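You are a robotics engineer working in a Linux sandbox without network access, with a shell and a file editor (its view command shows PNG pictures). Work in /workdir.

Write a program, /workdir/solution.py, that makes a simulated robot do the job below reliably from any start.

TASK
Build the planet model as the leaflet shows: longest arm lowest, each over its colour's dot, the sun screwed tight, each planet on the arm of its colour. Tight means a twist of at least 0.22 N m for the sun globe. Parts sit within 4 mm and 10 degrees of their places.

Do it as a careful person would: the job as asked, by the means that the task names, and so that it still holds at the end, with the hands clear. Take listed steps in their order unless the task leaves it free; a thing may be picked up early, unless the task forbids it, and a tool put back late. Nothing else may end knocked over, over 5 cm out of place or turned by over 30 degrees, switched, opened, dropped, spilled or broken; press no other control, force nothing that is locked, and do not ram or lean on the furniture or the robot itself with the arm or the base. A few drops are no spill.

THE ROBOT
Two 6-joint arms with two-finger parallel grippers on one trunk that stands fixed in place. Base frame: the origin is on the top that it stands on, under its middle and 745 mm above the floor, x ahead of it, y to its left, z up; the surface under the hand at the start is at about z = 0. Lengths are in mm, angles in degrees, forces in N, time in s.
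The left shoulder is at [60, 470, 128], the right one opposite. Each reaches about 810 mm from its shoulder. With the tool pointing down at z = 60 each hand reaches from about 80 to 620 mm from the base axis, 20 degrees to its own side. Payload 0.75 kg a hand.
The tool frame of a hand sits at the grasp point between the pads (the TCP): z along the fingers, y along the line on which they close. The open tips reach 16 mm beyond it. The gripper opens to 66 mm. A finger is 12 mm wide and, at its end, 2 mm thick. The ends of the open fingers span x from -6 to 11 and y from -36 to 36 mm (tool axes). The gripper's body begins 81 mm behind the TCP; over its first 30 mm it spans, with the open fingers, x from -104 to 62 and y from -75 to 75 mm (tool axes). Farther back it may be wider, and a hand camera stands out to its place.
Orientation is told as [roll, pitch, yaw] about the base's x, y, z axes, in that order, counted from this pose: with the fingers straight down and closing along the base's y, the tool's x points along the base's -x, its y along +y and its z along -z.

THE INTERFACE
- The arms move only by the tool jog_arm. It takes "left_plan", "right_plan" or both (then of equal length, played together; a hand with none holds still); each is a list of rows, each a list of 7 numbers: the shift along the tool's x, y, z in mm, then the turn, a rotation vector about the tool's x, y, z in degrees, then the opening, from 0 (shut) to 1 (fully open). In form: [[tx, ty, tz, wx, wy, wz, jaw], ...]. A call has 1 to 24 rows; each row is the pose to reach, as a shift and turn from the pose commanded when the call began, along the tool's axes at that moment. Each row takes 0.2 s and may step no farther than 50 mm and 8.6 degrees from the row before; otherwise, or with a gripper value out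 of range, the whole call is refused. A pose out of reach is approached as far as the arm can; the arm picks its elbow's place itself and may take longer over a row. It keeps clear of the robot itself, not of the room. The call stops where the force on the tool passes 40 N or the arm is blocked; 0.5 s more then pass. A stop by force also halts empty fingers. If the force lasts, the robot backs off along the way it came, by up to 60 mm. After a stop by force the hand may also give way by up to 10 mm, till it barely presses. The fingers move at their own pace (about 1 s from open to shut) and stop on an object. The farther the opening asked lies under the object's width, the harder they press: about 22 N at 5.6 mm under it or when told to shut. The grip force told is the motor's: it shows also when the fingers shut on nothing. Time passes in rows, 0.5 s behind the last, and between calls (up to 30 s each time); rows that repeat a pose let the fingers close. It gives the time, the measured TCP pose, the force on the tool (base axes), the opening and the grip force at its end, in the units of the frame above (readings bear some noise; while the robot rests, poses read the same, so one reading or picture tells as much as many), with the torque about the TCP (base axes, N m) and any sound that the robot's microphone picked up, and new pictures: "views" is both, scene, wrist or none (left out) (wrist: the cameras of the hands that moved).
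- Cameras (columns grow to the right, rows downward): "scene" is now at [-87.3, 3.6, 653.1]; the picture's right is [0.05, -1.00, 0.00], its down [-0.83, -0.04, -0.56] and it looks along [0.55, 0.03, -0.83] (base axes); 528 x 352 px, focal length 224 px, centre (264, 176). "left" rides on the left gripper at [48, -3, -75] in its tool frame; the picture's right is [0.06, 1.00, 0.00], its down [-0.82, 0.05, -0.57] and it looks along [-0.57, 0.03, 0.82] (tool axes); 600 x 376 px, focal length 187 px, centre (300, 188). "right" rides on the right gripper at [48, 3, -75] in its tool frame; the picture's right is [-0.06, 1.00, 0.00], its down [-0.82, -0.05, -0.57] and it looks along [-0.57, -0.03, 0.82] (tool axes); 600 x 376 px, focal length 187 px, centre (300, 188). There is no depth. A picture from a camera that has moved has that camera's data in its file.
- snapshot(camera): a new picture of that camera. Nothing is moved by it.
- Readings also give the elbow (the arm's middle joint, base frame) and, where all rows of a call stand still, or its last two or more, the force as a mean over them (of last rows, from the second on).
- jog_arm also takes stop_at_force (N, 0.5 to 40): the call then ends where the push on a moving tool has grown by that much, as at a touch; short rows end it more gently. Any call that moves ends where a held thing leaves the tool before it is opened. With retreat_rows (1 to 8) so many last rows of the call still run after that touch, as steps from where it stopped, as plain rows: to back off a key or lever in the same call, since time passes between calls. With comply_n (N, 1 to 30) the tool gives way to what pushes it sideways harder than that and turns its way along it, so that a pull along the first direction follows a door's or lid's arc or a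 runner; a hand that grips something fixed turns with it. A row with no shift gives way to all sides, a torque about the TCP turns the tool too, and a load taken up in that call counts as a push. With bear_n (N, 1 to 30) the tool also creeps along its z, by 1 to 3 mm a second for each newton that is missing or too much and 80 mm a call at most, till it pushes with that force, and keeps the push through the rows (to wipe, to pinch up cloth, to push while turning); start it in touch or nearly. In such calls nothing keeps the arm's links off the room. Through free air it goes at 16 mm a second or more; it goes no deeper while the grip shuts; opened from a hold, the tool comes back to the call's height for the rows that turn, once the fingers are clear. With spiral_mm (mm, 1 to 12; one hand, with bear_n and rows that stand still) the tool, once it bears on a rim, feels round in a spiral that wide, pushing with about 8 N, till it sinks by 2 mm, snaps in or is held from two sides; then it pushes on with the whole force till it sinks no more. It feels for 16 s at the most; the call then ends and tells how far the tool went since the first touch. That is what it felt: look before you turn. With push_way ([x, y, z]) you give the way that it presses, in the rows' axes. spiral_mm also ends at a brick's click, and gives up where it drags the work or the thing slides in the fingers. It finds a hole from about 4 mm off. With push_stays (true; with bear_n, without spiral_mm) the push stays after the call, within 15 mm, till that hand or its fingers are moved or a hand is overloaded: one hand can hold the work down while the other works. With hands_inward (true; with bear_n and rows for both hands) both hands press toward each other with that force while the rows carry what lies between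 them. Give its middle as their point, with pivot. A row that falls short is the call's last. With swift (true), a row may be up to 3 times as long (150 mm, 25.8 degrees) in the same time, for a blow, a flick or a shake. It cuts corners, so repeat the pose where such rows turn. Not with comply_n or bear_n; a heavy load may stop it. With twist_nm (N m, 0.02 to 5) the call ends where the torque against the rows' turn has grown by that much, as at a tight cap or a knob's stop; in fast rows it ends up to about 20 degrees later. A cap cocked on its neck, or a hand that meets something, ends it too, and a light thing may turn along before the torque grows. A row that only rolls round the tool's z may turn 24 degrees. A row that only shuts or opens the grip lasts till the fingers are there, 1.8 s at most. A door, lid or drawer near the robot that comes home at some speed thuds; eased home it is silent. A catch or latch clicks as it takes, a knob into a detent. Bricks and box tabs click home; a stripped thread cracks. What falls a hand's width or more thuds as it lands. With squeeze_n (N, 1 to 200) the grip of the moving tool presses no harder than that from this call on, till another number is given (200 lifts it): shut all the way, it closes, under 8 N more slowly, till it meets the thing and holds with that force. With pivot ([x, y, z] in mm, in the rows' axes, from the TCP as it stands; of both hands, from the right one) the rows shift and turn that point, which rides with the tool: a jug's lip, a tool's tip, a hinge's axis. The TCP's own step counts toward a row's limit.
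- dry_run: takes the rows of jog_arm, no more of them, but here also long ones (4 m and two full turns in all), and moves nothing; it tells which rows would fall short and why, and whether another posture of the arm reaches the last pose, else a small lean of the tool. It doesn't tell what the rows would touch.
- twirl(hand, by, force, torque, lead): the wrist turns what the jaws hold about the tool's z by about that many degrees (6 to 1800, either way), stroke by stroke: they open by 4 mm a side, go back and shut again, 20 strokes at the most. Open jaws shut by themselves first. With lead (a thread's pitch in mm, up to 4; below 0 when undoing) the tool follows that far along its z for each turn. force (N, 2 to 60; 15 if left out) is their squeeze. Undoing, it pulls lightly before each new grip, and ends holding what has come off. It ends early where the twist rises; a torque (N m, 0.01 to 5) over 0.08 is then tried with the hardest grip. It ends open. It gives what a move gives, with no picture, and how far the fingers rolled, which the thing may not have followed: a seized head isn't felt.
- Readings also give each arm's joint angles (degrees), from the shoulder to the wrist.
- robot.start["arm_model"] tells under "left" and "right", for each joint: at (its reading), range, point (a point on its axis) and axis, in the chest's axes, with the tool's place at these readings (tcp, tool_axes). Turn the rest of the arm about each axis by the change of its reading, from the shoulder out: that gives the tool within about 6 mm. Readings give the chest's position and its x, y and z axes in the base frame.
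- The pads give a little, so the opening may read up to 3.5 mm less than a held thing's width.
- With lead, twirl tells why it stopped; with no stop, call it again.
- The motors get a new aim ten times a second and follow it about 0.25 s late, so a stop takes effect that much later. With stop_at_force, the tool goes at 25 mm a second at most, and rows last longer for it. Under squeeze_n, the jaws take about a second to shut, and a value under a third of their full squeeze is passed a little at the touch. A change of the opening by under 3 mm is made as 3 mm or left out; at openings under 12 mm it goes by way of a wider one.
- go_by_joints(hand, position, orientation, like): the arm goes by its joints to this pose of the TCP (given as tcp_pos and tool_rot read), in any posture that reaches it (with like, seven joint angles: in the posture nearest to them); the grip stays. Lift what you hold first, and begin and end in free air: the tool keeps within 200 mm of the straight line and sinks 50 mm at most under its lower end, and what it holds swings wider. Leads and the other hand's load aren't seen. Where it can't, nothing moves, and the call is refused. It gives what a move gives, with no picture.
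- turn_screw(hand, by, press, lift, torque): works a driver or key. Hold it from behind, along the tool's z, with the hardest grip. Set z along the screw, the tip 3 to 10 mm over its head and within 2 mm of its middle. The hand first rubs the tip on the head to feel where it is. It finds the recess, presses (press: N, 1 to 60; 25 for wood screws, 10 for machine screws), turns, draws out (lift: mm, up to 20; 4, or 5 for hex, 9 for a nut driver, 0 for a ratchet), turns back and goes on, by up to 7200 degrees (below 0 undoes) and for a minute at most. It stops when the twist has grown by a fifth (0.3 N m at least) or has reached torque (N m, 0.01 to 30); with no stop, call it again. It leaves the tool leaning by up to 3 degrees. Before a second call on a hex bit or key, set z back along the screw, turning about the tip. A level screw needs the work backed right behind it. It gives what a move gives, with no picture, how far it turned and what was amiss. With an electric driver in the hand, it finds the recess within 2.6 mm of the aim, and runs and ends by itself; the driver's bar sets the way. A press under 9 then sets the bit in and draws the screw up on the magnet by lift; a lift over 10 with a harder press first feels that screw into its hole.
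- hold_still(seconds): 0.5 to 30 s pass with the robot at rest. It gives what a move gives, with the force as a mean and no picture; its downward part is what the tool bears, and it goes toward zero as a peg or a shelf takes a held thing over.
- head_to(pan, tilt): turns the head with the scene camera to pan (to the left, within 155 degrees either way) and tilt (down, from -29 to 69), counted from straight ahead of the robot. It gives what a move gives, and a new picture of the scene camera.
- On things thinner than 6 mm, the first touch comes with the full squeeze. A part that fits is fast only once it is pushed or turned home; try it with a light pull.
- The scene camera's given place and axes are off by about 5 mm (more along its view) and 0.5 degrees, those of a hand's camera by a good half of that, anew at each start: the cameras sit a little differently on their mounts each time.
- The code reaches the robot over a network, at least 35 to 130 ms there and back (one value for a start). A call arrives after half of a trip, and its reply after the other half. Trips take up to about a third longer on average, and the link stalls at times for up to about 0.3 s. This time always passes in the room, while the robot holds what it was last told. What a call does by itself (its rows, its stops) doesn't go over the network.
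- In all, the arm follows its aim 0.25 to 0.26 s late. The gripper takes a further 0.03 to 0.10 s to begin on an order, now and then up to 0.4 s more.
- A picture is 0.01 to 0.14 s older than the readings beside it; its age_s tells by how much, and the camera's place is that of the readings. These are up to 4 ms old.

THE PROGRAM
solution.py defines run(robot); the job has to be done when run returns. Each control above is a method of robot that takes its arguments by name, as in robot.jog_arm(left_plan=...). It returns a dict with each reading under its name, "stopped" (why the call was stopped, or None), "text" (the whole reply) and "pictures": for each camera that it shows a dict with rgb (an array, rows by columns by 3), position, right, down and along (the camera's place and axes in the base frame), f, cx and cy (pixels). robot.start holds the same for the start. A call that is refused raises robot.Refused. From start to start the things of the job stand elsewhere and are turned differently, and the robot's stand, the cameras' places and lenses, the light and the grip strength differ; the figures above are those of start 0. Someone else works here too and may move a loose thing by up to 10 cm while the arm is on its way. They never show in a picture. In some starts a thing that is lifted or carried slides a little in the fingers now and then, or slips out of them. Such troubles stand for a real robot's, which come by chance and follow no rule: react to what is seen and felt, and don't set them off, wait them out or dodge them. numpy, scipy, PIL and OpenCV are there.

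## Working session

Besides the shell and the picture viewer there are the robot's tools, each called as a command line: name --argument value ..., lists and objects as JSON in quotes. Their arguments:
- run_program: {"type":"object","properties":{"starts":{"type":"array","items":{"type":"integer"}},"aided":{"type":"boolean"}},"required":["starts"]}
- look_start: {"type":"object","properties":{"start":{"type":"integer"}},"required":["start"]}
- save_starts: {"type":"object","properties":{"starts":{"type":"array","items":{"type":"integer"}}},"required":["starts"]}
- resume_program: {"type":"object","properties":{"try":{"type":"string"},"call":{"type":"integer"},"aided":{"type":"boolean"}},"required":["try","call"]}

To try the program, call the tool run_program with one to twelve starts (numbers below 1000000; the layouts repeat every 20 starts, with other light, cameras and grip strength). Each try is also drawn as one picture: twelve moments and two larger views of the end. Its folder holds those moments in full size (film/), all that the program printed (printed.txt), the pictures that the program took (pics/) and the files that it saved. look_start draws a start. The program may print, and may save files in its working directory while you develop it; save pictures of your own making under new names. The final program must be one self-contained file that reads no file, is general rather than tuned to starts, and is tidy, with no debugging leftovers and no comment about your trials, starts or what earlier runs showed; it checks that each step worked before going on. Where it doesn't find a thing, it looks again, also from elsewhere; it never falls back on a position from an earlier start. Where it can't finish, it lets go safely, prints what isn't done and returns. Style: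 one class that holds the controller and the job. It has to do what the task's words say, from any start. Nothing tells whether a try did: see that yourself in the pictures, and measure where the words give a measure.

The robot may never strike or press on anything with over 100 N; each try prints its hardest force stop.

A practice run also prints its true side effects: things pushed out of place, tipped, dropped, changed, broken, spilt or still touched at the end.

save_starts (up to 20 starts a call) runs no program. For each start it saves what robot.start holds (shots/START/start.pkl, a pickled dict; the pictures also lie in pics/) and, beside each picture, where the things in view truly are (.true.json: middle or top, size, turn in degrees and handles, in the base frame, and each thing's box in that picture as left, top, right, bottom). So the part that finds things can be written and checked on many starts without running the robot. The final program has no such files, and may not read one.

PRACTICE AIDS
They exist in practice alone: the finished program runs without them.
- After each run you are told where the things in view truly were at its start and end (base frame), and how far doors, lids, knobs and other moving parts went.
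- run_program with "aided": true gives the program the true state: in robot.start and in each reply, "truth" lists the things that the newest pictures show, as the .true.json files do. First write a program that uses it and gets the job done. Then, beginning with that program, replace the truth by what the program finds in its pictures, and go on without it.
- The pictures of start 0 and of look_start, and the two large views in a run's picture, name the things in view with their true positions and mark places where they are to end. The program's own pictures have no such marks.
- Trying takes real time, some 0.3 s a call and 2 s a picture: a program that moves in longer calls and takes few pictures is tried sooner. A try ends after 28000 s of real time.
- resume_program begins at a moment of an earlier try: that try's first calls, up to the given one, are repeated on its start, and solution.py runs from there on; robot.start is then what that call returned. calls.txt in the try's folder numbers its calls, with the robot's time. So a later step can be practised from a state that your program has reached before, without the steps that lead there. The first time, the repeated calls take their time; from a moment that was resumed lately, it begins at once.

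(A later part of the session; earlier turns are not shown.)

```bash
cd /workdir && cat src/40_plan.py; cat tmp/f1.py
```

```text
    # ------------------------------------------------------------------ room to move

    def carries(self, part):
        return any(part == held for held, _ in self.held.values())

    def obstacles(self, *skipped):
        """The parts, the globes' holders and the robot's mast and shoulders as spheres (x, y, z, radius)."""
        poses = {**self.loose, **{part: self.base @ pose for part, pose in self.mounted.items()}, BASE: self.base}
        spheres = [placed(part, pose) for part, pose in poses.items() if not self.carries(part) and part not in skipped]
        holders = apply(self.boards["globe"], HOLDERS) if "globe" in self.boards else []
        spheres += [[x, y, z, 7.5] for x, y, _ in holders for z in (11, 16)]
        spheres += [[0, 0, z, 55] for z in range(0, 600, 40)]
        spheres += [[x, y, z, 40] for x, y, _ in SHOULDER.values() for z in (40, 90)]
        return np.vstack(spheres)

    def off_board(self, points):
        """How far points lie beside the nearest board; below 0 over it."""
        distance = np.full(points.shape[:-1], np.inf)
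        for board in self.boards.values():
            beyond = abs(apply(inv(board), points)[..., :2]) - BOARD
            distance = np.minimum(distance, norm(np.maximum(beyond, 0), axis=-1) + np.minimum(beyond.max(-1), 0))
        return distance

    def floor(self, points, level):
        """Height of the ground: a given level, a board, the disc, the robot's foot plates or the leaning leaflet."""
        plates = np.hypot(points[:, 0] - SHOULDER["left"][0], abs(points[:, 1]) - SHOULDER["left"][1]) < 98
        disc = self.on_disc(points) & (not self.carries(BASE))
        steps = np.select([disc, plates, self.off_board(points) < 2.5], [DISC_TOP, 12.0, BOARD_TOP - 2], level)
        return np.maximum.reduce([np.full(len(points), level), steps, np.minimum(1.5 * (points[:, 0] - 526), 270)])

    @staticmethod
    def gripper_boxes(opening):
        boxes = GRIPPER.copy()
        boxes[:5, :, 1] += opening / 2
        return boxes

    def gripper_corners(self, tool, opening):
        """Corners of the fingers and of the gripper's body."""
        half = self.gripper_boxes(opening)[:, list(np.ndindex(2, 2, 2)), [0, 1, 2]]
        corners = apply(tool, np.stack([half, half * [1, -1, 1]], 1))
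        return corners[:5].reshape(-1, 3), corners[5:].reshape(-1, 3)

    def gripper_room(self, tool, opening, obstacles, ground=BOARD_TOP):
        """Smallest gap between the gripper and the room; the gripper's body is counted 5 mm larger than it is."""
        boxes, (fingers, body) = self.gripper_boxes(opening), self.gripper_corners(tool, opening)
        local = (obstacles[:, None, :3] - tool[:3, 3]) @ tool[:3, :3]
        local[..., 1] = abs(local[..., 1])
        gaps = norm(np.maximum(np.maximum(boxes[:, 0] - local, local - boxes[:, 1]), 0), axis=2) - obstacles[:, 3:]
        return min(gaps[:, :5].min(), gaps[:, 5:].min() - 5, (body[:, 2] - self.floor(body, BOARD_TOP + 5)).min() - 5,
                   (fingers[:, 2] - self.floor(fingers, ground)).min())

    @staticmethod
    def gap(spheres, obstacles):
        return (norm(spheres[:, None, :3] - obstacles[:, :3], axis=2) - spheres[:, 3:] - obstacles[:, 3]).min()

    def room(self, hand, tool, obstacles):
        """Smallest gap between a hand, with what it carries, and the room."""
        room = self.gripper_room(tool, self.opening(hand), obstacles, HOLDER_TOP)
        if hand not in self.held:
            return room
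        spheres = placed(self.held[hand][0], tool @ self.held[hand][1])
        body = np.array([[*SHOULDER[hand][:2], z, 75] for z in range(40, 400, 50)])
        heights = spheres[:, 2] - spheres[:, 3] - self.floor(spheres[:, :3], HOLDER_TOP)
        return min(room, self.gap(spheres, np.vstack([obstacles, body])), heights.min())

    def permitted(self, hand, tool, opening):
        """Whether a pose is in reach and, close to the robot's own body, whether the robot would go there."""
        angles = self.posture(hand, tool)
        if angles is None or min(norm(tool[:2, 3] - SHOULDER[hand][:2]), norm(tool[:2, 3])) > NEAR_BODY:
            return angles is not None
        start, end = self.exit_from(hand, self.command[hand], 250), self.exit_from(hand, angles, 190)
        low, high = self.dead_band(hand, angles) + [[-0.3], [0.3]]
        leads = [low, high, np.where(np.arange(6) == 1, low, high), np.where(np.arange(6) == 2, high, low)]
        way = start[1:] + list(np.linspace(start[-1], end[-1], 6)[1:]) + [end[1]] + [angles + lead for lead in leads]
        origin = inv(self.forward(hand, self.command[hand]))
        plan, turn = [], np.zeros(3)
        for step in (origin @ self.forward(hand, each) for each in way):
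            ways_round = np.array([rotvec(step), rotvec(step) - 360 * unit(rotvec(step))])
            turn = ways_round[norm(ways_round - turn, axis=1).argmin()]
            plan.append([*map(float, step[:3, 3]), *map(float, turn), opening / 66])
        short = re.search(r"fall short: row ([^(]*)", self.robot.dry_run(**{hand + "_plan": plan})["text"])
        return short is None or max(map(int, re.findall(r"\d+", short[1]))) < len(plan) - len(leads)

    @staticmethod
    def strain(hand, tool):
        """A cost for poses at which the arm is nearly straight, where it is least exact."""
        return 0.2 * max(0.0, norm(wrist_of(hand, tool)) - 530)

    @staticmethod
    def roll_of(hand, tool):
        """Roughly how far the wrist is rolled from its middle."""
        return abs(wrap(azimuth(-tool[:3, 0] + tool[:3, 2] * tool[2, 0]) - azimuth(tool[:3, 3] - SHOULDER[hand])))

    # ------------------------------------------------------------------ planning grips

    @staticmethod
    def ground_under(part, pose):
        return DISC_TOP if part == BASE else float(np.clip(lowest(part, pose), -3, DISC_TOP))

    @staticmethod
    def in_holder(part, pose):
        return part[0] == "globe" and abs(pose[2, 3] - GLOBES[part[1]] - HOLDER_TOP) < 3.5 and tilt(pose) < 20

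    def grips(self, part, pose):
        """Ways to take a part: (cost, tool pose, width of what is gripped, whether it can be mounted from there)."""
        if part == BASE:
            return self.base_grips(pose)
        return (self.arm_grips if part[0] == "arm" else self.globe_grips)(part[1], pose)

    def base_grips(self, pose):
        """The base is taken by the free part of its post or by the sun."""
        top = DISC_TOP + HUB_HEIGHT * sum(other[0] == "arm" for other in self.mounted)
        height, width = ((self.mounted[SUN][2, 3] - 9, 2 * GLOBES["sun"]) if SUN in self.mounted
                         else (max(top + 2.5, 70), 12 if top < 95 else 8))
        for way, lean in product(range(30, 360, 60), (0, -15, 15, 30, 45)):
            yield 0.1 * abs(lean), backed(pose @ frame(UP * height, tool_turn(way, lean)), 16), width, True

    @staticmethod
    def arm_grips(colour, pose):
        """An arm is mounted from a grip on its hub; by its cup it can only be laid down elsewhere."""
        reach, height = ARMS[colour]
        for way, lean in product((-30, 30, -150, 150), (0, -10, 10, -20, 20)):
            tips = pose @ frame(UP * ((5.0 if colour == "purple" else 2.8) + abs(lean) / 12), tool_turn(way, lean))
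            yield 0.3 * abs(lean) + 0.04 * abs(way), backed(tips, 16), HUB_FLATS, True
        for way, lean, inset in product(range(-150, 181, 30), range(-90, 91, 15), (11.5, 14)):
            tool = pose @ frame([reach, 0, height - 7], tool_turn(way, lean)) @ frame([-PAD_MIDDLE, 0, -inset])
            yield 0.05 * abs(lean) + 0.02 * abs(abs(way) - 90) + 3 * inset, tool, 2 * CUP_RADIUS, False

    def globe_grips(self, colour, pose):
        """A globe is taken across its middle; the ringed one, if there is room for it, by its ring's edge."""
        radius, start = GLOBES[colour], azimuth(pose[:3, 2]) if tilt(pose) > 1 else 0
        ring, beyond = RING_RADIUS * (colour == "yellow"), min(0.45 * radius + 1, 9)
        # close to a shoulder, the hand has room only if it points straight away from it
        outward = [pose[:2, 3] - shoulder[:2] for shoulder in SHOULDER.values()]
        ways = [azimuth(way) for way in outward if norm(way) < NEAR_BODY] + list(start + np.arange(0, 360, 15))
        for way, lean in product(ways, range(-36, 49, 6)):
            tool = frame(pose[:3, 3], tool_turn(way, lean)) @ frame([-PAD_MIDDLE, 0, beyond - 16])
            axis, leaning = pose[:3, 2] @ tool[:3, :3], 10 * (1 + tool[2, 2])
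            width = 2 * max(radius, ring * norm(axis[::2]))
            if ring and abs(axis[1]) > 0.15:
                yield 50 - 25 * abs(axis[1]) + leaning, tool, width, False
            elif abs(axis[1]) < 0.75:
                direct = self.foot_shows(colour, axis, 2.0)
                cost = 0.25 * abs(slant_of(axis) - 0.55 * least_slant(colour) - 16) if direct else leaning
                yield cost + 20 * abs(axis[1]), tool, width, direct

    @staticmethod
    def foot_shows(colour, axis, margin=0.0):
        """Whether the hand's camera has a good view of a held globe's foot, for its axis in the tool's frame."""
        least, most = least_slant(colour) - 4 + 2 * margin, 58 - 4 * margin
        return abs(axis[1]) < 0.35 - 0.04 * margin and least < slant_of(axis) < most

    def picks(self, hand, part, direct):
        """Grips that the hand can take now, the best first: (tool pose, width, opening).

        With `direct`, only those from which the part can be mounted.
        """
        pose = self.base if part == BASE else self.loose[part]
        obstacles, ground, options = self.obstacles(part), self.ground_under(part, pose), []
        own = placed(part, pose)
        for cost, tool, width, mountable in self.grips(part, pose):
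            if (direct and not mountable) or tool[2, 2] > -0.6:
                continue
            cost += 0.02 * self.roll_of(hand, tool) + self.strain(hand, tool) + sum(
                12 for other, failed in self.failed_grips if other == part and norm(rotvec(inv(failed) @ tool)) < 25)
            openings = []
            for spare in (16, 10, 6):
                opening = min(width + spare, 66)
                if (self.gripper_room(tool, opening, own, -50) > -0.5
                        and self.gripper_room(tool, opening, obstacles, ground - 1) > 1.5):
                    room = min(self.gripper_room(backed(tool, back), opening, obstacles, -50) for back in (0, 22, 45))
                    openings += [(cost + 0.4 * (16 - spare) + max(0, 10 - room), opening)] * int(room > 1.5)
                    if room > 10:
                        break
            if openings:
                options.append((*min(openings), tool, width))
        for _, opening, tool, width in sorted(options, key=lambda option: option[0]):
            way = [backed(tool, back) for back in (0, 22, 45)]
            if self.posture(hand, way[-1]) is not None and all(self.permitted(hand, each, opening) for each in way):
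                yield tool, width, opening

    def seat_of(self, part):
        """Where a part belongs, in the base's frame."""
        kind, colour = part
        if kind == "arm":
            return frame(UP * (DISC_TOP + HUB_HEIGHT * list(ARMS).index(colour)), [0, 0, DOTS[colour][0]])
        if part == SUN:
            return frame(UP * (DISC_TOP + HUB_HEIGHT * len(ARMS) + NECK_LENGTH + GLOBES["sun"]))
        (reach, height), arm = ARMS[colour], ("arm", colour)
        return frame(apply(self.mounted.get(arm, self.seat_of(arm)), [reach, 0, height]) + UP * GLOBES[colour])

    def in_seat(self, part, pose):
        """Whether a part at this pose is in its place; the sun may still stand high on its thread."""
        offset = inv(self.base @ self.seat_of(part)) @ pose
        turn = norm(rotvec(offset)) if part[0] == "arm" else tilt(offset)
        return norm(offset[:2, 3]) < 5 and -4 < offset[2, 3] < (12 if part == SUN else 4) and turn < 8

    def mounting(self, hand, part, grip, width):
        """The best pose of a part in its seat, for a part that is held like this; None if there is none."""
        seat, obstacles, options = self.base @ self.seat_of(part), self.obstacles(part), []
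        rise = POST_TOP + 12 - seat[2, 3] if part[0] == "arm" else 32
        for yaw in [0] if part[0] == "arm" else range(0, 360, 10):
            pose = seat @ frame(turn=[0, 0, yaw])
            tool = pose @ inv(grip)
            room = min(self.gripper_room(way, min(width + 8, 66), obstacles, DISC_TOP)
                       for way in (tool, backed(tool, 25), raised(tool, rise)))
            if room > 3 or part[0] == "arm":
                cost = 0.04 * self.roll_of(hand, tool) + self.strain(hand, tool) + max(0, 15 - room)
                options.append((cost, pose, tool))
        for _, pose, tool in sorted(options, key=lambda option: option[0]):
            if self.posture(hand, raised(tool, rise), 4.0) is not None and self.permitted(hand, tool, width):
                return pose
        return None

    def lays(self, part, grip, width, useful):
        """Ways to turn a held part for laying it down: (cost, its pose just above the origin).

        If the lay is to be useful, an arm must be upright enough to fall onto its underside.
        """
        options = []
        for lean in range(-55, 66, 5) if part[0] == "arm" else range(-35, 46, 5):
            pose = frame(turn=tool_turn(0, lean) @ grip[:3, :3])
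            pose = raised(pose, 4 - lowest(part, pose))
            fingers, body = self.gripper_corners(pose @ inv(grip), min(width + 12, 66))
            topples = part[0] == "arm" and tilt(pose) > 42 - 0.15 * ARMS[part[1]][1]
            if fingers[:, 2].min() > 2 and body[:, 2].min() > BOARD_TOP + 10 and not (useful and topples):
                cost = 0.5 * min(tilt(pose), 45) if part[0] == "arm" else 0.1 * abs(tilt(pose) - 65)
                options.append((cost + 0.03 * abs(lean), pose))
        return [(cost, frame(turn=[0, 0, way]) @ pose)
                for cost, pose in sorted(options, key=lambda option: option[0])[:14:2] for way in range(0, 360, 20)]

    def free_map(self, obstacles):
        """A function that tells how far points on the table are from other things and from the table's ends."""
        cells = np.moveaxis(np.mgrid[0:600:3, -660:660:3, 0:1], 0, -1)[:, :, 0].astype(float)
        table = (abs(cells[..., 0] - 290) < 230) & ((abs(cells[..., 1]) < 485) | (self.off_board(cells) < 0))
        free = np.uint8(table & ~self.on_disc(cells))
        for x, y, _, radius in obstacles:
            cv2.circle(free, (round((y + 660) / 3), round(x / 3)), round(radius / 3), 0, -1)
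        distances = 3 * cv2.distanceTransform(free, cv2.DIST_L2, 5)
        return lambda at: ndimage.map_coordinates(distances, [at[..., 0] / 3, (at[..., 1] + 660) / 3], order=0)

    def resting(self, hand, part, grip, width, useful=True):
        """A free place to put down a part that is held like this, if `useful` where it can be taken well; or None."""
        obstacles, options = self.obstacles(part), []
        free = self.free_map(obstacles)
        spots = np.mgrid[90:490:16, -560:561:16, 0:1].reshape(3, -1).T.astype(float)
        handy = abs(norm(spots[:, :2] - SHOULDER[hand][:2], axis=1) - 340) < 135
        spots = spots[handy & (abs(self.off_board(spots)) > 30) & (free(spots) > 25)]
        outward, blocks = spots - SHOULDER[hand] * [1, 1, 0], spots[:, :2] // 90 @ [100, 1]
        for cost, pose in self.lays(part, grip, width, useful):
            spheres = placed(part, pose)
            points = spots[:, None] + spheres[:, :3]
            gaps, astride = (free(points) - spheres[:, 3]).min(1), np.ptp(np.sign(self.off_board(points)), axis=1) > 0
            way = azimuth(pose[:3, 0 if part[0] == "arm" else 2])
            costs = (cost + 0.3 * np.maximum(0, 50 - gaps) + 6 * astride
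                     + 0.05 * np.maximum(0, 270 - norm(outward, axis=1))
                     + 0.05 * np.maximum(0, abs(wrap(way - azimuth(outward.T))) - 50))
            order = np.array([index for index in np.argsort(costs) if gaps[index] > 10], int)
            for index in order[np.unique(blocks[order], return_index=True)[1]]:
                turn = tool_turn(azimuth(outward[index]), 0) if part[0] == "arm" else tool_turn(way, -33)
                laid = frame(spots[index]) @ pose
                retake = frame(spots[index] + UP * 20, turn)
                options.append((costs[index] + 0.03 * self.roll_of(hand, laid @ inv(grip)), laid, retake))
        for _, pose, retake in sorted(options, key=lambda option: option[0]):
            tool = pose @ inv(grip)
            needed = [raised(tool, 45)] + [retake, backed(retake, 45)] * useful
            if (all(self.posture(hand, each) is not None for each in needed)
                    and self.gripper_room(tool, min(width + 12, 66), obstacles, 2) > 0
                    and (not useful or self.gripper_room(retake, 66, obstacles, -50) > 5)
                    and self.permitted(hand, tool, width)):
                return pose
        return None

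    def plan_pick(self, hand, part, direct):
        """A grip from which the part can be mounted (direct) or at least be put down in a better way; or None."""
        tried = []
        for tool, width, opening in self.picks(hand, part, direct):
            grip = inv(tool) @ self.loose[part]
            likeness = grip[:3, :3] if part[0] == "arm" else grip[:3, 2]
            if any(abs(likeness - other).max() < 0.02 for other in tried):
                continue
            if (self.mounting if direct else self.resting)(hand, part, grip, width) is not None:
                return tool, width, opening
            tried.append(likeness)
            if len(tried) > 12:
                break
        return None

    def overreach(self, base):
        """By how much each job that is left would exceed the hands' easy reach, with the base at this pose."""
        left, right = (norm(base[:2, 3] - shoulder[:2]) for shoulder in SHOULDER.values())
        arms_left = ("arm", "grey") not in self.mounted
        excess = [210 - base[0, 3], (left - 510) * arms_left, (right - 500) * (not self.tight)]
        for part in set(PLANETS) - set(self.mounted):
            angle, (reach, _) = azimuth(base[:3, 0]) + DOTS[part[1]][0], ARMS[part[1]]
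            cup = base[:3, 3] + heading(angle) * reach
            wrists = cup + heading(angle + np.linspace(-1, 1, 11) * APPROACH.get(part[1], 150)) * 85 + UP * 335
            far, near = norm(wrists - SHOULDER["right"], axis=1) - 555, 170 - norm(wrists[:, :2], axis=1)
            excess.append(max(np.maximum(far, near).min(), 145 - norm(cup[:2])))
        return np.maximum(excess, 0)

    def good_stands(self):
        """Poses for the base at which the hands can work on it, the best first."""
        lying = {part: placed(part, pose) for part, pose in self.loose.items() if not self.carries(part)}
        loose = np.vstack([*lying.values(), [0, 0, 0, 45]])
        globes = np.vstack([spheres for part, spheres in lying.items() if part[0] == "globe"] + [[0, 0, 0, 55]])
        arms = np.array([heading(DOTS[colour][0]) * ARMS[colour][0] * share for colour in ARMS for share in (0.7, 1)])
        options = []
        for x, y, turn in np.mgrid[200:301:10, -40:41:8, -170:181:10].reshape(3, -1).T:
            pose = frame([x, y, 0], [0, 0, azimuth(self.base[:3, 0]) + turn])
            nearest = (norm(loose[:, :2] - [x, y], axis=1) - loose[:, 3]).min()
            rim = min(nearest, self.off_board(pose[:3, 3]) + 4) - DISC_RADIUS
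            beside = (norm(apply(pose, arms)[:, None, :2] - globes[:, :2], axis=2) - globes[:, 3]).min()
            cost = (1.5 * self.overreach(pose).sum() + 0.5 * max(0, 30 - rim) + 20 * max(0, 10 - rim)
                    + 0.4 * max(0, 70 - beside) + max(0, 25 - beside) + 0.01 * abs(turn) * (1 + 3 * len(self.mounted)))
            options.append((cost, pose))
        return [pose for _, pose in sorted(options, key=lambda option: option[0])[:80]]
import sys,pickle,json,glob; sys.path.insert(0,'/workdir/dev')
import devkit; ns,_=devkit.load(); globals().update(ns)
from PIL import Image
def ctl(run,call):
    fs=[f for f in glob.glob(f'/workdir/runs/{run}/state_*.pkl') if int(f.split('_')[-1][:-4])<=call]
    d=pickle.load(open(max(fs,key=lambda f:int(f.split('_')[-1][:-4])),'rb'))
    c=PlanetModelBuilder.__new__(PlanetModelBuilder); c.__dict__.update(d); return c
def getv(run,n):
    v=pickle.load(open(f'/workdir/runs/{run}/v/{n:03d}.pkl','rb')); v['image']=v['image'].astype(np.float32); return v
if __name__=='__main__':
  run='064_start2046'; c=ctl(run,440)
  vs=[getv(run,n) for n in (105,106,110,115,117)]
  for n in (491,512,514,517,529):
    v=getv(run,105); v['image']=np.float32(Image.open(f'runs/063_start2046/pics/{n}_right.png').convert('RGB')); v['n']=-n; vs.append(v)
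  for v in vs:
    pose=v['tool']@frame([1.7,0,6.7]); pose,s=c.see_ball(v,SUN,pose); out=[]
    solids=screens_of(SUN,np.eye(4))[:-1]+solids_of(SUN)[-1:]
    for sl in list(range(-160,-70,15))+list(range(25,125,10)):
        ax=v['tool'][:3,:3]@-np.array([np.sin(np.radians(sl)),0,np.cos(np.radians(sl))])
        f,sup=c.fit([v],solids,pointed(pose,ax),[*FIXED,6,6,6],(4,2,1.5,1.2))
        if sup>0.1: out.append(f'{sl}>{slant_of(f[:3,2]@v["tool"][:3,:3]):.0f}:{sup:.2f}')
    ax,cl=c.search_peg([v],'sun',pose[:3,3],v['tool'][:3,:3]@[-1,0,0],-np.inf)
    print(v['n'],round(s,2),'search',round(slant_of(ax@v['tool'][:3,:3])),round(cl,1),' '.join(out))
```

```bash
cd /workdir && sed -n 470,545p runs/063_start2046/calls.txt | cut -c1-170; ls runs/063_start2046/pics | sed -n 95,140p | tr '\n' ' '
```

```text
470 825.8 s jog_arm
471 826.5 s jog_arm
472 827.3 s jog_arm
473 828.1 s jog_arm
474 828.8 s jog_arm
475 830.0 s jog_arm
476 830.8 s jog_arm
477 831.5 s jog_arm
478 832.3 s jog_arm
479 834.9 s jog_arm
480 834.9 s snapshot
481 836.1 s jog_arm
482 838.7 s jog_arm
483 838.7 s snapshot
484 841.1 s jog_arm
485 841.9 s go_by_joints
486 842.7 s go_by_joints
487 843.9 s jog_arm
488 846.9 s jog_arm
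489 849.9 s jog_arm
490 850.0 s dry_run
491 854.5 s jog_arm
492 855.7 s jog_arm
493 855.8 s dry_run
494 858.8 s jog_arm
495 861.7 s jog_arm
496 861.9 s dry_run
497 864.9 s jog_arm
498 867.9 s jog_arm
499 873.3 s jog_arm
500 874.7 s jog_arm
501 874.9 s dry_run
502 878.5 s jog_arm
503 882.0 s jog_arm
504 884.8 s jog_arm
505 885.6 s go_by_joints
506 886.4 s go_by_joints
507 890.0 s jog_arm
508 893.4 s jog_arm
509 894.3 s jog_arm
510 894.4 s dry_run
511 898.0 s jog_arm
512 901.3 s jog_arm
513 901.4 s dry_run
514 904.9 s jog_arm
515 908.0 s jog_arm
516 911.5 s jog_arm
517 914.2 s jog_arm
518 915.2 s jog_arm
519 915.4 s dry_run
520 920.4 s jog_arm
521 923.8 s jog_arm
522 924.6 s go_by_joints
523 925.4 s go_by_joints
524 930.2 s jog_arm
525 931.1 s jog_arm
526 931.2 s dry_run
527 936.2 s jog_arm
528 941.7 s jog_arm
529 942.6 s jog_arm
530 942.8 s dry_run
531 945.8 s jog_arm
532 948.5 s jog_arm
533 948.6 s dry_run
534 953.6 s jog_arm
535 956.1 s jog_arm
536 956.9 s go_by_joints
537 957.6 s go_by_joints
538 961.4 s jog_arm
539 965.0 s jog_arm
540 966.0 s jog_arm
541 966.0 s dry_run
542 969.0 s jog_arm
543 972.0 s jog_arm
544 972.1 s dry_run
545 975.4 s jog_arm
173_left.json 173_left.png 178_left.json 178_left.png 186_left.json 186_left.png 194_left.json 194_left.png 197_left.json 197_left.png 200_left.json 200_left.png 203_left.json 203_left.png 215_left.json 215_left.png 218_left.json 218_left.png 226_left.json 226_left.png 230_left.json 230_left.png 238_left.json 238_left.png 242_left.json 242_left.png 246_left.json 246_left.png 252_left.json 252_left.png 265_left.json 265_left.png 269_left.json 269_left.png 274_left.json 274_left.png 282_left.json 282_left.png 288_left.json 288_left.png 290_left.json 290_left.png 291_left.json 291_left.png 293_left.json 293_left.png 
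```

```bash
cd /workdir && grep -h -B1 "held ('globe', 'sun')" runs/04[3-8]_*/log.txt runs/064_*/log.txt 2>/dev/null | grep foot | awk '{print $(NF)}' | sort -n | awk '{a[NR]=$1} END {print NR; for(i=1;i<=NR;i+=int(NR/30)+1) printf "%s ", a[i]; print ""}'; ls runs | tail -60 | tr '\n' ' '
```

```text
163
0.3 0.3 0.33 0.43 0.47 0.5 0.51 0.53 0.55 0.64 0.7 0.73 0.76 0.78 0.79 0.8 0.8 0.8 0.81 0.81 0.81 0.81 0.82 0.84 0.86 0.86 0.87 0.88 
046_start168 046_start169 046_start171 046_start173 046_start174 046_start176 046_start178 047_start60 047_start61 047_start62 047_start63 047_start64 047_start65 047_start66 047_start67 047_start68 047_start69 048_start167 049_start107 049_start70 049_start71 049_start72 049_start73 049_start74 049_start75 049_start76 049_start77 049_start78 049_start79 049_start87 050_start75 051_start107 052_start73 053_start72 054_start75 055_start74 056_start107 057_start76 058_start79 059_start73 060_start72 061_start271828 061_start31400 061_start333345 061_start460003 061_start52201 061_start650009 061_start7782 061_start8106 061_start90124 062_start8106 063_start12017 063_start147 063_start2046 063_start4400 063_start5127 063_start7709 063_start8106 063_start9002 064_start2046 
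```

```bash
cd /workdir && ls runs/063_start2046/pics/*.png | awk -F/ '{print $NF}' | awk -F_ '$1>=425 && $1<=560' | tr '\n' ' '; cat mont.py; sed -n 425,470p runs/063_start2046/calls.txt | tr '\n' ';'
```

```text
431_left.png 435_left.png 441_left.png 448_left.png 455_left.png 458_right.png 459_right.png 463_right.png 476_right.png 477_right.png 479_right.png 491_right.png 492_right.png 501_right.png 502_right.png 505_right.png 512_right.png 514_right.png 517_right.png 529_right.png 532_right.png 538_right.png 541_right.png 545_right.png 548_right.png 553_left.png import sys,cv2,numpy as np
# usage: mont.py out scale cols rot gamma files...
out,sc,cols,rot,gam=sys.argv[1],float(sys.argv[2]),int(sys.argv[3]),int(sys.argv[4]),float(sys.argv[5])
ims=[]
for f in sys.argv[6:]:
    crop=None
    if ':' in f: f,c=f.split(':'); crop=list(map(int,c.split(',')))
    im=cv2.imread(f)
    if crop: im=im[crop[1]:crop[3],crop[0]:crop[2]]
    if rot: im=im[::-1,::-1]
    im=(255*(im/255.)**gam).astype(np.uint8)
    im=cv2.resize(im,None,fx=sc,fy=sc,interpolation=cv2.INTER_CUBIC if sc>1 else cv2.INTER_AREA)
    cv2.putText(im,f.split('/')[-1][:-4],(3,14),0,0.5,(0,255,0),1)
    ims.append(im)
H=max(i.shape[0] for i in ims);W=max(i.shape[1] for i in ims)
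ims=[cv2.copyMakeBorder(i,0,H-i.shape[0],0,W-i.shape[1],0) for i in ims]
while len(ims)%cols: ims.append(np.zeros_like(ims[0]))
cv2.imwrite(out,np.vstack([np.hstack(ims[i:i+cols]) for i in range(0,len(ims),cols)]))
425 743.1 s jog_arm;426 743.9 s go_by_joints;427 744.7 s go_by_joints;428 745.6 s jog_arm;429 747.8 s jog_arm;430 752.0 s jog_arm;431 757.4 s jog_arm;432 757.5 s snapshot;433 758.5 s jog_arm;434 760.5 s jog_arm;435 761.2 s jog_arm;436 763.2 s jog_arm;437 764.0 s jog_arm;438 765.2 s jog_arm;439 765.9 s jog_arm;440 768.0 s jog_arm;441 770.0 s jog_arm;442 771.2 s jog_arm;443 771.2 s snapshot;444 776.2 s jog_arm;445 778.5 s jog_arm;446 780.6 s jog_arm;447 782.4 s jog_arm;448 783.6 s jog_arm;449 784.8 s jog_arm;450 786.9 s jog_arm;451 788.1 s jog_arm;452 791.9 s jog_arm;453 795.5 s jog_arm;454 800.3 s jog_arm;455 804.7 s jog_arm;456 804.7 s snapshot;457 805.7 s jog_arm;458 807.7 s jog_arm;459 809.7 s jog_arm;460 811.0 s jog_arm;461 813.4 s jog_arm;462 814.6 s jog_arm;463 814.6 s snapshot;464 819.8 s jog_arm;465 819.9 s snapshot;466 822.3 s jog_arm;467 823.9 s jog_arm;468 823.9 s snapshot;469 824.8 s jog_arm;470 825.8 s jog_arm;
```

```bash
cd /workdir && for f in runs/04[3-8]_*/log.txt runs/064_*/log.txt; do echo -n "$f: "; grep -h -B1 "held ('globe', 'sun')" $f 2>/dev/null | grep foot | awk '{printf "%s ", $(NF)}'; echo; done | awk 'NF>1'; grep -h -B1 "held ('globe', 'sun')" runs/064_start2046/log.txt
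```

```text
runs/044_start31/log.txt: 0.78 0.88 0.88 0.86 0.75 0.75 0.76 
runs/044_start32/log.txt: 0.51 0.78 0.86 0.86 0.84 
runs/044_start34/log.txt: 0.8 0.57 0.35 
runs/044_start37/log.txt: 0.81 0.81 0.47 
runs/044_start38/log.txt: 0.8 0.62 0.35 
runs/044_start39/log.txt: 0.3 0.81 0.84 0.86 0.68 0.71 
runs/044_start42/log.txt: 0.8 0.8 0.31 
runs/044_start45/log.txt: 0.81 0.72 0.42 
runs/044_start47/log.txt: 0.8 0.78 0.33 
runs/044_start48/log.txt: 0.82 0.82 0.31 
runs/044_start49/log.txt: 0.8 0.73 0.56 0.53 0.54 
runs/044_start56/log.txt: 0.8 0.8 0.52 
runs/045_start40/log.txt: 0.8 0.8 0.51 
runs/045_start41/log.txt: 0.81 0.81 0.48 
runs/045_start44/log.txt: 0.82 0.82 0.55 
runs/045_start46/log.txt: 0.3 0.3 0.52 0.54 0.86 0.86 0.67 
runs/045_start50/log.txt: 0.81 0.81 0.47 
runs/045_start51/log.txt: 0.78 0.86 0.83 0.85 0.77 0.74 
runs/045_start52/log.txt: 0.53 0.76 0.8 0.86 0.86 0.88 0.88 
runs/045_start54/log.txt: 0.81 0.81 0.53 
runs/045_start55/log.txt: 0.81 0.81 0.4 
runs/045_start57/log.txt: 0.8 0.65 0.5 
runs/045_start58/log.txt: 0.8 0.81 0.5 
runs/045_start59/log.txt: 0.78 0.8 0.84 0.83 0.77 
runs/046_start162/log.txt: 0.81 0.79 0.3 0.3 0.74 0.72 0.43 
runs/046_start163/log.txt: 0.8 0.8 0.55 
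runs/046_start165/log.txt: 0.81 0.81 0.47 
runs/046_start166/log.txt: 0.3 0.3 0.51 0.51 0.87 0.87 0.81 
runs/046_start167/log.txt: 0.8 0.83 0.72 0.64 0.3 0.44 0.88 0.81 0.78 
runs/046_start168/log.txt: 0.81 0.81 0.47 0.4 
runs/046_start169/log.txt: 0.81 0.77 0.47 
runs/046_start171/log.txt: 0.81 0.86 0.54 0.83 0.75 0.66 0.53 0.44 
runs/046_start173/log.txt: 0.81 0.8 0.47 
runs/046_start174/log.txt: 0.8 0.8 0.46 
runs/046_start176/log.txt: 0.8 0.78 0.48 
runs/046_start178/log.txt: 0.8 0.62 0.63 0.87 0.87 0.66 
runs/064_start2046/log.txt: 0.3 0.3 0.51 0.5 0.86 0.86 0.7 0.72 
[c440 v105 t772 w813] foot True 0.3
[c440 v105 t772 w813] held ('globe', 'sun') [1.46 0.   6.66] [-1.   -0.   -0.08] -90.01 0.63 46.2 1
--
[c442 v106 t778 w820] foot True 0.3
[c442 v106 t778 w820] held ('globe', 'sun') [1.46 0.   6.66] [-1.   -0.   -0.08] -90.01 0.65 46.2 2
--
[c464 v110 t814 w851] foot True 0.51
[c464 v110 t814 w851] held ('globe', 'sun') [ 1.9  -0.04  6.37] [-1.   -0.07  0.01] -86.15 0.72 46.4 0
--
[c465 v111 t816 w854] foot False 0.5
[c465 v111 t816 w854] held ('globe', 'sun') [ 1.85 -0.05  6.35] [-1.   -0.07  0.01] -86.26 0.71 46.4 0
--
[c483 v115 t851 w885] foot False 0.86
[c483 v115 t851 w885] held ('globe', 'sun') [ 1.7  -0.12  6.92] [-0.59 -0.04 -0.81] -82.1 0.76 46.2 0
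--
[c485 v116 t855 w890] foot False 0.86
[c485 v116 t855 w890] held ('globe', 'sun') [ 1.62 -0.15  6.87] [-0.59 -0.04 -0.81] -81.22 0.64 46.2 0
--
[c488 v117 t859 w895] foot False 0.7
[c488 v117 t859 w895] held ('globe', 'sun') [ 1.63 -0.09  6.87] [-0.59 -0.04 -0.8 ] -80.43 0.62 46.2 0
--
[c495 v119 t867 w910] foot False 0.72
[c495 v119 t867 w910] held ('globe', 'sun') [ 1.63 -0.09  6.87] [-0.61 -0.04 -0.79] -80.75 0.63 46.2 0
```

```bash
cd /workdir && P=runs/063_start2046/pics; python mont.py tmp/m.png 0.75 4 0 0.8 $P/{458,463,476,479,491,492,501,505,512,514,517,529,532,538,541,545}_right.png; cat src/10_motion.py
```

```text
    def __init__(self, robot):
        self.robot = robot
        self.reading = robot.start
        self.chain, self.mount, self.first_angles, self.errors, self.white = {}, {}, {}, {}, {}
        self.command, self.jaw, self.drag = {}, {}, {}
        self.base, self.lost_base, self.leeway = None, False, 24.0
        # loose parts in the room's frame, mounted parts in the base's frame, each hand's part in its tool's frame
        self.loose, self.mounted, self.held = {}, {}, {}
        self.boards, self.failed_grips, self.trouble, self.failures = {}, [], None, 0
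        self.ready, self.tight = False, False
        # how many pictures in a row have failed to show the held part well
        self.unseen = 0
        for hand in SHOULDER:
            model = robot.start["arm_model"][hand]
            chest = np.array([0.0, 0.0, SHOULDER[hand][2]])
            axes = unit(np.array(model["axis"])[JOINTS])
            left, _, right = np.linalg.svd(np.array(model["tool_axes"]).T)
            tool = frame(model["tcp"] + chest, left @ right)
            self.chain[hand] = (np.array(model["at"])[JOINTS], np.array(model["point"])[JOINTS] + chest,
                                axes, tool, np.array(model["range"])[JOINTS])
            self.mount[hand] = inv(tool) @ self.stated_camera(robot.start["pictures"][hand])
            # the joints' offsets (6), the arm's shift (3) and the camera's offset on its mount (6)
            self.errors[hand] = np.zeros(15)
            self.first_angles[hand] = self.command[hand] = self.joints(hand)
            self.jaw[hand] = 1.0
            self.drag[hand] = np.zeros((2, 6))

    # ------------------------------------------------------------------ kinematics

    def forward(self, hand, angles, jacobian=False):
        """Tool pose as the robot reckons it and, if asked, its change per degree of each joint."""
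        rest, points, axes, tool, _ = self.chain[hand]
        pose, lines = np.eye(4), []
        for point, axis, angle in zip(points, axes, angles - rest):
            lines.append((pose[:3, :3] @ point + pose[:3, 3], pose[:3, :3] @ axis))
            turn = rot(axis * angle)
            pose = pose @ frame(point - turn @ point, turn)
        pose = pose @ tool
        if not jacobian:
            return pose
        points, axes = np.array(lines).transpose(1, 0, 2)
        return pose, np.vstack([np.radians(np.cross(axes, pose[:3, 3] - points)).T, axes.T])

    def inverse(self, hand, pose, seed):
        """Joint angles near `seed` for which the robot reckons this pose; None if there are none."""
        angles = np.array(seed, float)
        for _ in range(25):
            now, jacobian = self.forward(hand, angles, True)
            error = np.r_[pose[:3, 3] - now[:3, 3], rotvec(pose[:3, :3] @ now[:3, :3].T)]
            if abs(error).max() < 1e-3:
                return angles
            step = np.linalg.lstsq(jacobian, error, rcond=1e-6)[0]
            angles += step * min(1.0, 30 / abs(step).max())
        return None

    def true_pose(self, hand, angles, errors=None):
        """Where the tool truly is at these joint readings."""
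        errors = self.errors[hand] if errors is None else errors
        return frame(errors[6:9]) @ self.forward(hand, angles + errors[:6])

    def true_angles(self, hand, pose, seed):
        """Joint readings near `seed` at which the tool truly has this pose, or None."""
        errors = self.errors[hand]
        angles = self.inverse(hand, frame(-errors[6:9]) @ pose, seed + errors[:6])
        return None if angles is None else angles - errors[:6]

    def posture(self, hand, pose, margin=6.0):
        """Joint readings for a true pose, elbow up and clear of the limits; None if it is out of reach."""
        wrist = wrist_of(hand, pose)
        if not (100 < norm(wrist[:2]) and norm(wrist) < 601 - 2 * margin):
            return None
        axes, limits = self.chain[hand][2], self.chain[hand][4]
        seed = np.array([azimuth(wrist) * axes[0, 2], 0, 90, 0, 80, 0])
        straight, jacobian = self.forward(hand, seed, True)
        left = straight[:3, :3].T @ pose[:3, :3]
        seed[5] = azimuth([left[0, 0] + left[1, 1], left[1, 0] - left[0, 1]]) * (jacobian[3:, 5] @ straight[:3, 2])
        angles = self.true_angles(hand, pose, seed)
        if angles is None:
            return None
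        angles = wrap(angles)
        inside = (angles > limits[:, 0] + margin) & (angles < limits[:, 1] - margin)
        return angles if inside.all() and angles[4] > 12 and abs(angles[3]) < 75 else None

    def needed_posture(self, hand, pose, margin=1.0):
        """Joint readings for a pose that the hand has to reach."""
        angles = self.posture(hand, pose, margin)
        if angles is None:
            raise Trouble(f"the {hand} hand can't reach {np.round(pose[:3, 3])}")
        return angles

    def joints(self, hand):
        """Joint readings, refined by the finer reading of the tool's pose."""
        roll, pitch, yaw = self.reading[hand + "_tool_rot"]
        turn = rot([0, 0, yaw]) @ rot([0, pitch, 0]) @ rot([roll, 0, 0]) @ tool_turn(0, 0)
        coarse = np.array(self.reading[hand + "_joint angles"])[JOINTS]
        fine = self.inverse(hand, frame(self.reading[hand + "_tcp_pos"], turn), coarse)
        return coarse if fine is None else fine

    def tool(self, hand):
        return self.true_pose(hand, self.joints(hand))

    def opening(self, hand):
        return self.reading[hand + "_gripper_width"]

    # ------------------------------------------------------------------ motion

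    def dead_band(self, hand, angles):
        """How far a joint's command must lead it to move it down (first row) or up (second row)."""
        pose, jacobian = self.forward(hand, angles, True)
        weight = -np.degrees(jacobian[2] + np.cross(jacobian[3:].T, np.radians(-120 * pose[:3, 2]))[:, 2]) / 1000
        low = [-0.19, min(-5.7 * weight[1], -0.5), -0.9, -0.12 - 5 * weight[3], -0.22 - 6 * weight[4], -0.2]
        high = [0.16, 0.35 - 1.35 * weight[1], 0.15, 0.14 - 5 * weight[3], 0.22 - 6 * weight[4], 0.18]
        return np.array([low, high]) + self.drag[hand]

    def send(self, hand, commands, look=False, **options):
        """Plays a list of joint commands as rows of jog_arm; with `look`, returns the hand's picture at the end."""
        rows, last = [], self.command[hand]
        for angles in commands:
            for count in range(1, 200):
                poses = [self.forward(hand, each) for each in np.linspace(last, angles, count + 1)]
                steps = [inv(start) @ end for start, end in zip(poses, poses[1:])]
                short = all(norm(step[:3, 3]) < 46 and norm(rotvec(step)) < 8 for step in steps)
                if short and abs(angles - last).max() < 20 * count:
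                    break
            rows += list(np.linspace(last, angles, count + 1)[1:])
            last = angles
        while rows:
            size = -(-len(rows) // -(-len(rows) // 22))
            batch, rows = rows[:size], rows[size:]
            origin = inv(self.forward(hand, self.command[hand]))
            steps = [origin @ self.forward(hand, angles) for angles in batch]
            plan = [[*map(float, step[:3, 3]), *map(float, rotvec(step)), float(self.jaw[hand])] for step in steps]
            views = "wrist" if look and not rows else "none"
            self.reading = self.robot.jog_arm(**{hand + "_plan": plan}, views=views, **options)
            self.command[hand] = batch[-1]
            reason = self.reading["stopped"] or ("out of reach" in self.reading["text"] and "out of reach")
            if reason:
                self.take_command()
                raise Trouble(f"the {hand} hand was stopped: {reason}")
        return self.view(hand) if look else None

    def take_command(self):
        """Gives both hands an absolute order to stay where they are, so that their commands are known exactly."""
        for hand in SHOULDER:
            angles = self.joints(hand)
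            angles = angles + self.dead_band(hand, angles).mean(0)
            pose = self.forward(hand, angles)
            turn = Rotation.from_matrix(pose[:3, :3] @ tool_turn(0, 0)).as_euler("xyz", degrees=True)
            with suppress(self.robot.Refused):
                self.reading = self.robot.go_by_joints(hand=hand, position=pose[:3, 3].tolist(),
                                                       orientation=turn.tolist(), like=np.insert(angles, 2, 0).tolist())
            self.command[hand] = angles

    def follow(self, hand, path, look=False, rest=0):
        """Takes the joints along a path, leading each one by its friction, and lets them rest for some rows."""
        now = self.joints(hand)
        lead, commands = self.command[hand] - now, []
        for index, angles in enumerate(path):
            low, high = self.dead_band(hand, angles)
            change = angles - now
            moving, before = abs(change) > 0.015, lead
            lead = np.where(moving, np.where(change > 0, high, low), np.clip(lead, low + 0.05, high - 0.05))
            if index == 0 and abs(lead - before).max() > 0.7:
                commands += [now + before + (lead - before) * share for share in (0.45, 0.8)]
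            now = np.where(moving, angles, now)
            commands.append(now + lead)
        return self.send(hand, commands + commands[-1:] * rest, look)

    def swing(self, hand, start, goal):
        """A path of small steps that is straight in the joints' angles."""
        way = np.array([self.forward(hand, angles)[:3, 3] for angles in np.linspace(start, goal, 6)])
        turn = norm(rotvec(inv(self.forward(hand, start)) @ self.forward(hand, goal)))
        count = int(max(norm(np.diff(way, axis=0), axis=1).sum() / 30, abs(goal - start).max() / 7, turn / 6.5)) + 1
        return list(np.linspace(start, goal, count + 1)[1:])

    def above(self, hand, angles, height):
        """Joint readings with the tool that much higher, drawn in or out as far as its reach demands."""
        pose = raised(self.true_pose(hand, angles), height)
        inward = unit((SHOULDER[hand] - pose[:3, 3]) * [1, 1, 0])
        for shift in (0, 15, -15, 30, -30, 50, -50, 75, 100, 130):
            found = self.posture(hand, frame(inward * shift) @ pose, 2.0)
            if found is not None and abs(found - angles).max() < 90:
                return found
        return angles

    def exit_from(self, hand, angles, level):
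        """Waypoints from a pose up to a level and out of the robot's own way, where the hand can turn freely."""
        pose = self.true_pose(hand, angles)
        way = [angles, self.above(hand, angles, level - pose[2, 3]) if level > pose[2, 3] + 5 else angles]
        pose = self.true_pose(hand, way[-1])
        outward = (pose[:3, 3] - SHOULDER[hand]) * [1, 1, 0]
        if norm(outward) >= NEAR_BODY:
            return way
        outside = self.posture(hand, frame(unit(outward) * NEAR_BODY - outward) @ pose, 2.0)
        return way if outside is None else way + [outside]

    def travel(self, hand, pose, look=False):
        """Goes to a pose through free air, rising on the way as far as the things in the room demand."""
        goal, now = self.needed_posture(hand, pose, 2.0), self.joints(hand)
        obstacles, best = self.obstacles(), (-np.inf, None)
        for level in (0, 130, 160, 190, 220, 250, 290):
            way = self.exit_from(hand, now, level) + self.exit_from(hand, goal, level)[::-1]
            legs = [self.swing(hand, start, end) for start, end in zip(way, way[1:])]
            passage = sum(legs[1:-1], way[1:2])
            room = min(self.room(hand, self.true_pose(hand, angles), obstacles) for angles in passage)
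            if room > best[0] + 2:
                best = (room, sum(legs, []))
            if room > 18:
                break
        path = [now]
        for angles in best[1]:
            path += [angles] if abs(angles - path[-1]).max() > 1e-6 else []
        ending = [goal + (path[max(len(path) - 2, 0)] - goal) * share for share in (0.4, 0.1, 0)]
        return self.follow(hand, path[1:-1] + ending, look, rest=1)

    def hover(self, hand, pose, height):
        """Goes to a place above a pose, or as nearly above it as the arm reaches."""
        self.travel(hand, self.true_pose(hand, self.above(hand, self.needed_posture(hand, pose), height)))

    def glide(self, hand, pose, step, rest=0):
        """Goes to a pose in a straight line, `step` mm a row."""
        start, angles = self.tool(hand), self.joints(hand)
        shift, turn = pose[:3, 3] - start[:3, 3], rotvec(pose[:3, :3] @ start[:3, :3].T)
        count = int(max(norm(shift) / step, norm(turn) / min(6, step))) + 1
        shares = np.linspace(0, 1, count + 1)[1:]
        if norm(shift) / count > 3:
            shares = np.r_[shares[:-1], 1 - 0.4 / count, 1 - 0.12 / count, 1]
        path = []
        for share in shares:
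            between = frame(start[:3, 3] + shift * share, rot(turn * share) @ start[:3, :3])
            angles = self.true_angles(hand, between, angles)
            if angles is None:
                raise Trouble(f"the {hand} hand can't reach {np.round(pose[:3, 3])}")
            path.append(angles)
        self.follow(hand, path, rest=rest)

    def point_jacobian(self, hand, point):
        """Change of a point of the tool, and of the tool's turn, per degree of each joint."""
        tool, jacobian = self.forward(hand, self.joints(hand) + self.errors[hand][:6], True)
        jacobian[:3] += np.radians(np.cross(jacobian[3:].T, tool[:3, :3] @ np.asarray(point, float))).T
        return jacobian

    def settle(self, hand, pose, point=(0, 0, 0), within=0.35, height=1.5, turn=1.0, tries=6):
        """Nudges the sticky joints until a point of the tool lies where `pose` puts it."""
        scale = np.array([1 / within, 1 / within, 1 / height, 1 / turn, 1 / turn, 1 / turn])
        for attempt in range(tries + 1):
            now, tool = self.joints(hand), self.tool(hand)
            error = np.r_[apply(pose, point) - apply(tool, point), rotvec(pose[:3, :3] @ tool[:3, :3].T)]
            if attempt == tries or max(norm((error * scale)[:2]), abs(error * scale)[2:].max()) < 1 + 0.07 * attempt:
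                break
            jacobian = self.point_jacobian(hand, point) * scale[:, None]
            best = (np.inf, None)
            for free in np.array(np.meshgrid(*[[False, True]] * 6)).reshape(6, -1).T[1:]:
                change = np.zeros(6)
                change[free] = np.linalg.lstsq(jacobian[:, free], error * scale, rcond=None)[0]
                scatter = (norm(jacobian, axis=0) * JOINT_SCATTER)[free]
                cost = norm(jacobian @ change - error * scale) ** 2 + 0.4 * norm(scatter) ** 2
                best = min(best, (cost, change), key=lambda pair: pair[0])
            self.follow(hand, [now + best[1]])
            self.learn_drag(hand, now, best[1])

    def learn_drag(self, hand, before, wanted):
        """Corrects the dead band by what a small free move of the joints fell short or overshot."""
        missed = wanted - (self.joints(hand) - before)
        for joint in np.nonzero(abs(wanted) > 0.015)[0]:
            side = int(wanted[joint] > 0)
            self.drag[hand][side, joint] += np.clip(0.25 * missed[joint], -0.06, 0.06)
        self.drag[hand] = np.clip(self.drag[hand], -0.3, 0.3)

    def sink(self, hand, depth, point=(0, 0, 0), step=1.0):
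        """Lowers a point of the tool by the shoulder alone, which leaves it in line."""
        now, slope = self.joints(hand), self.point_jacobian(hand, point)[2, 1]
        self.follow(hand, np.linspace(now, now - np.eye(6)[1] * depth / slope, int(abs(depth) / step) + 2)[1:])

    def grip(self, hand, opening, **options):
        """Sets the fingers' opening in mm and returns what they reached."""
        self.jaw[hand] = float(np.clip(opening / 66, 0, 1))
        self.send(hand, [self.command[hand]] * 2, **options)
        return self.opening(hand)

    def note(self, *words):
        pass

    def checkpoint(self, part):
        pass
```

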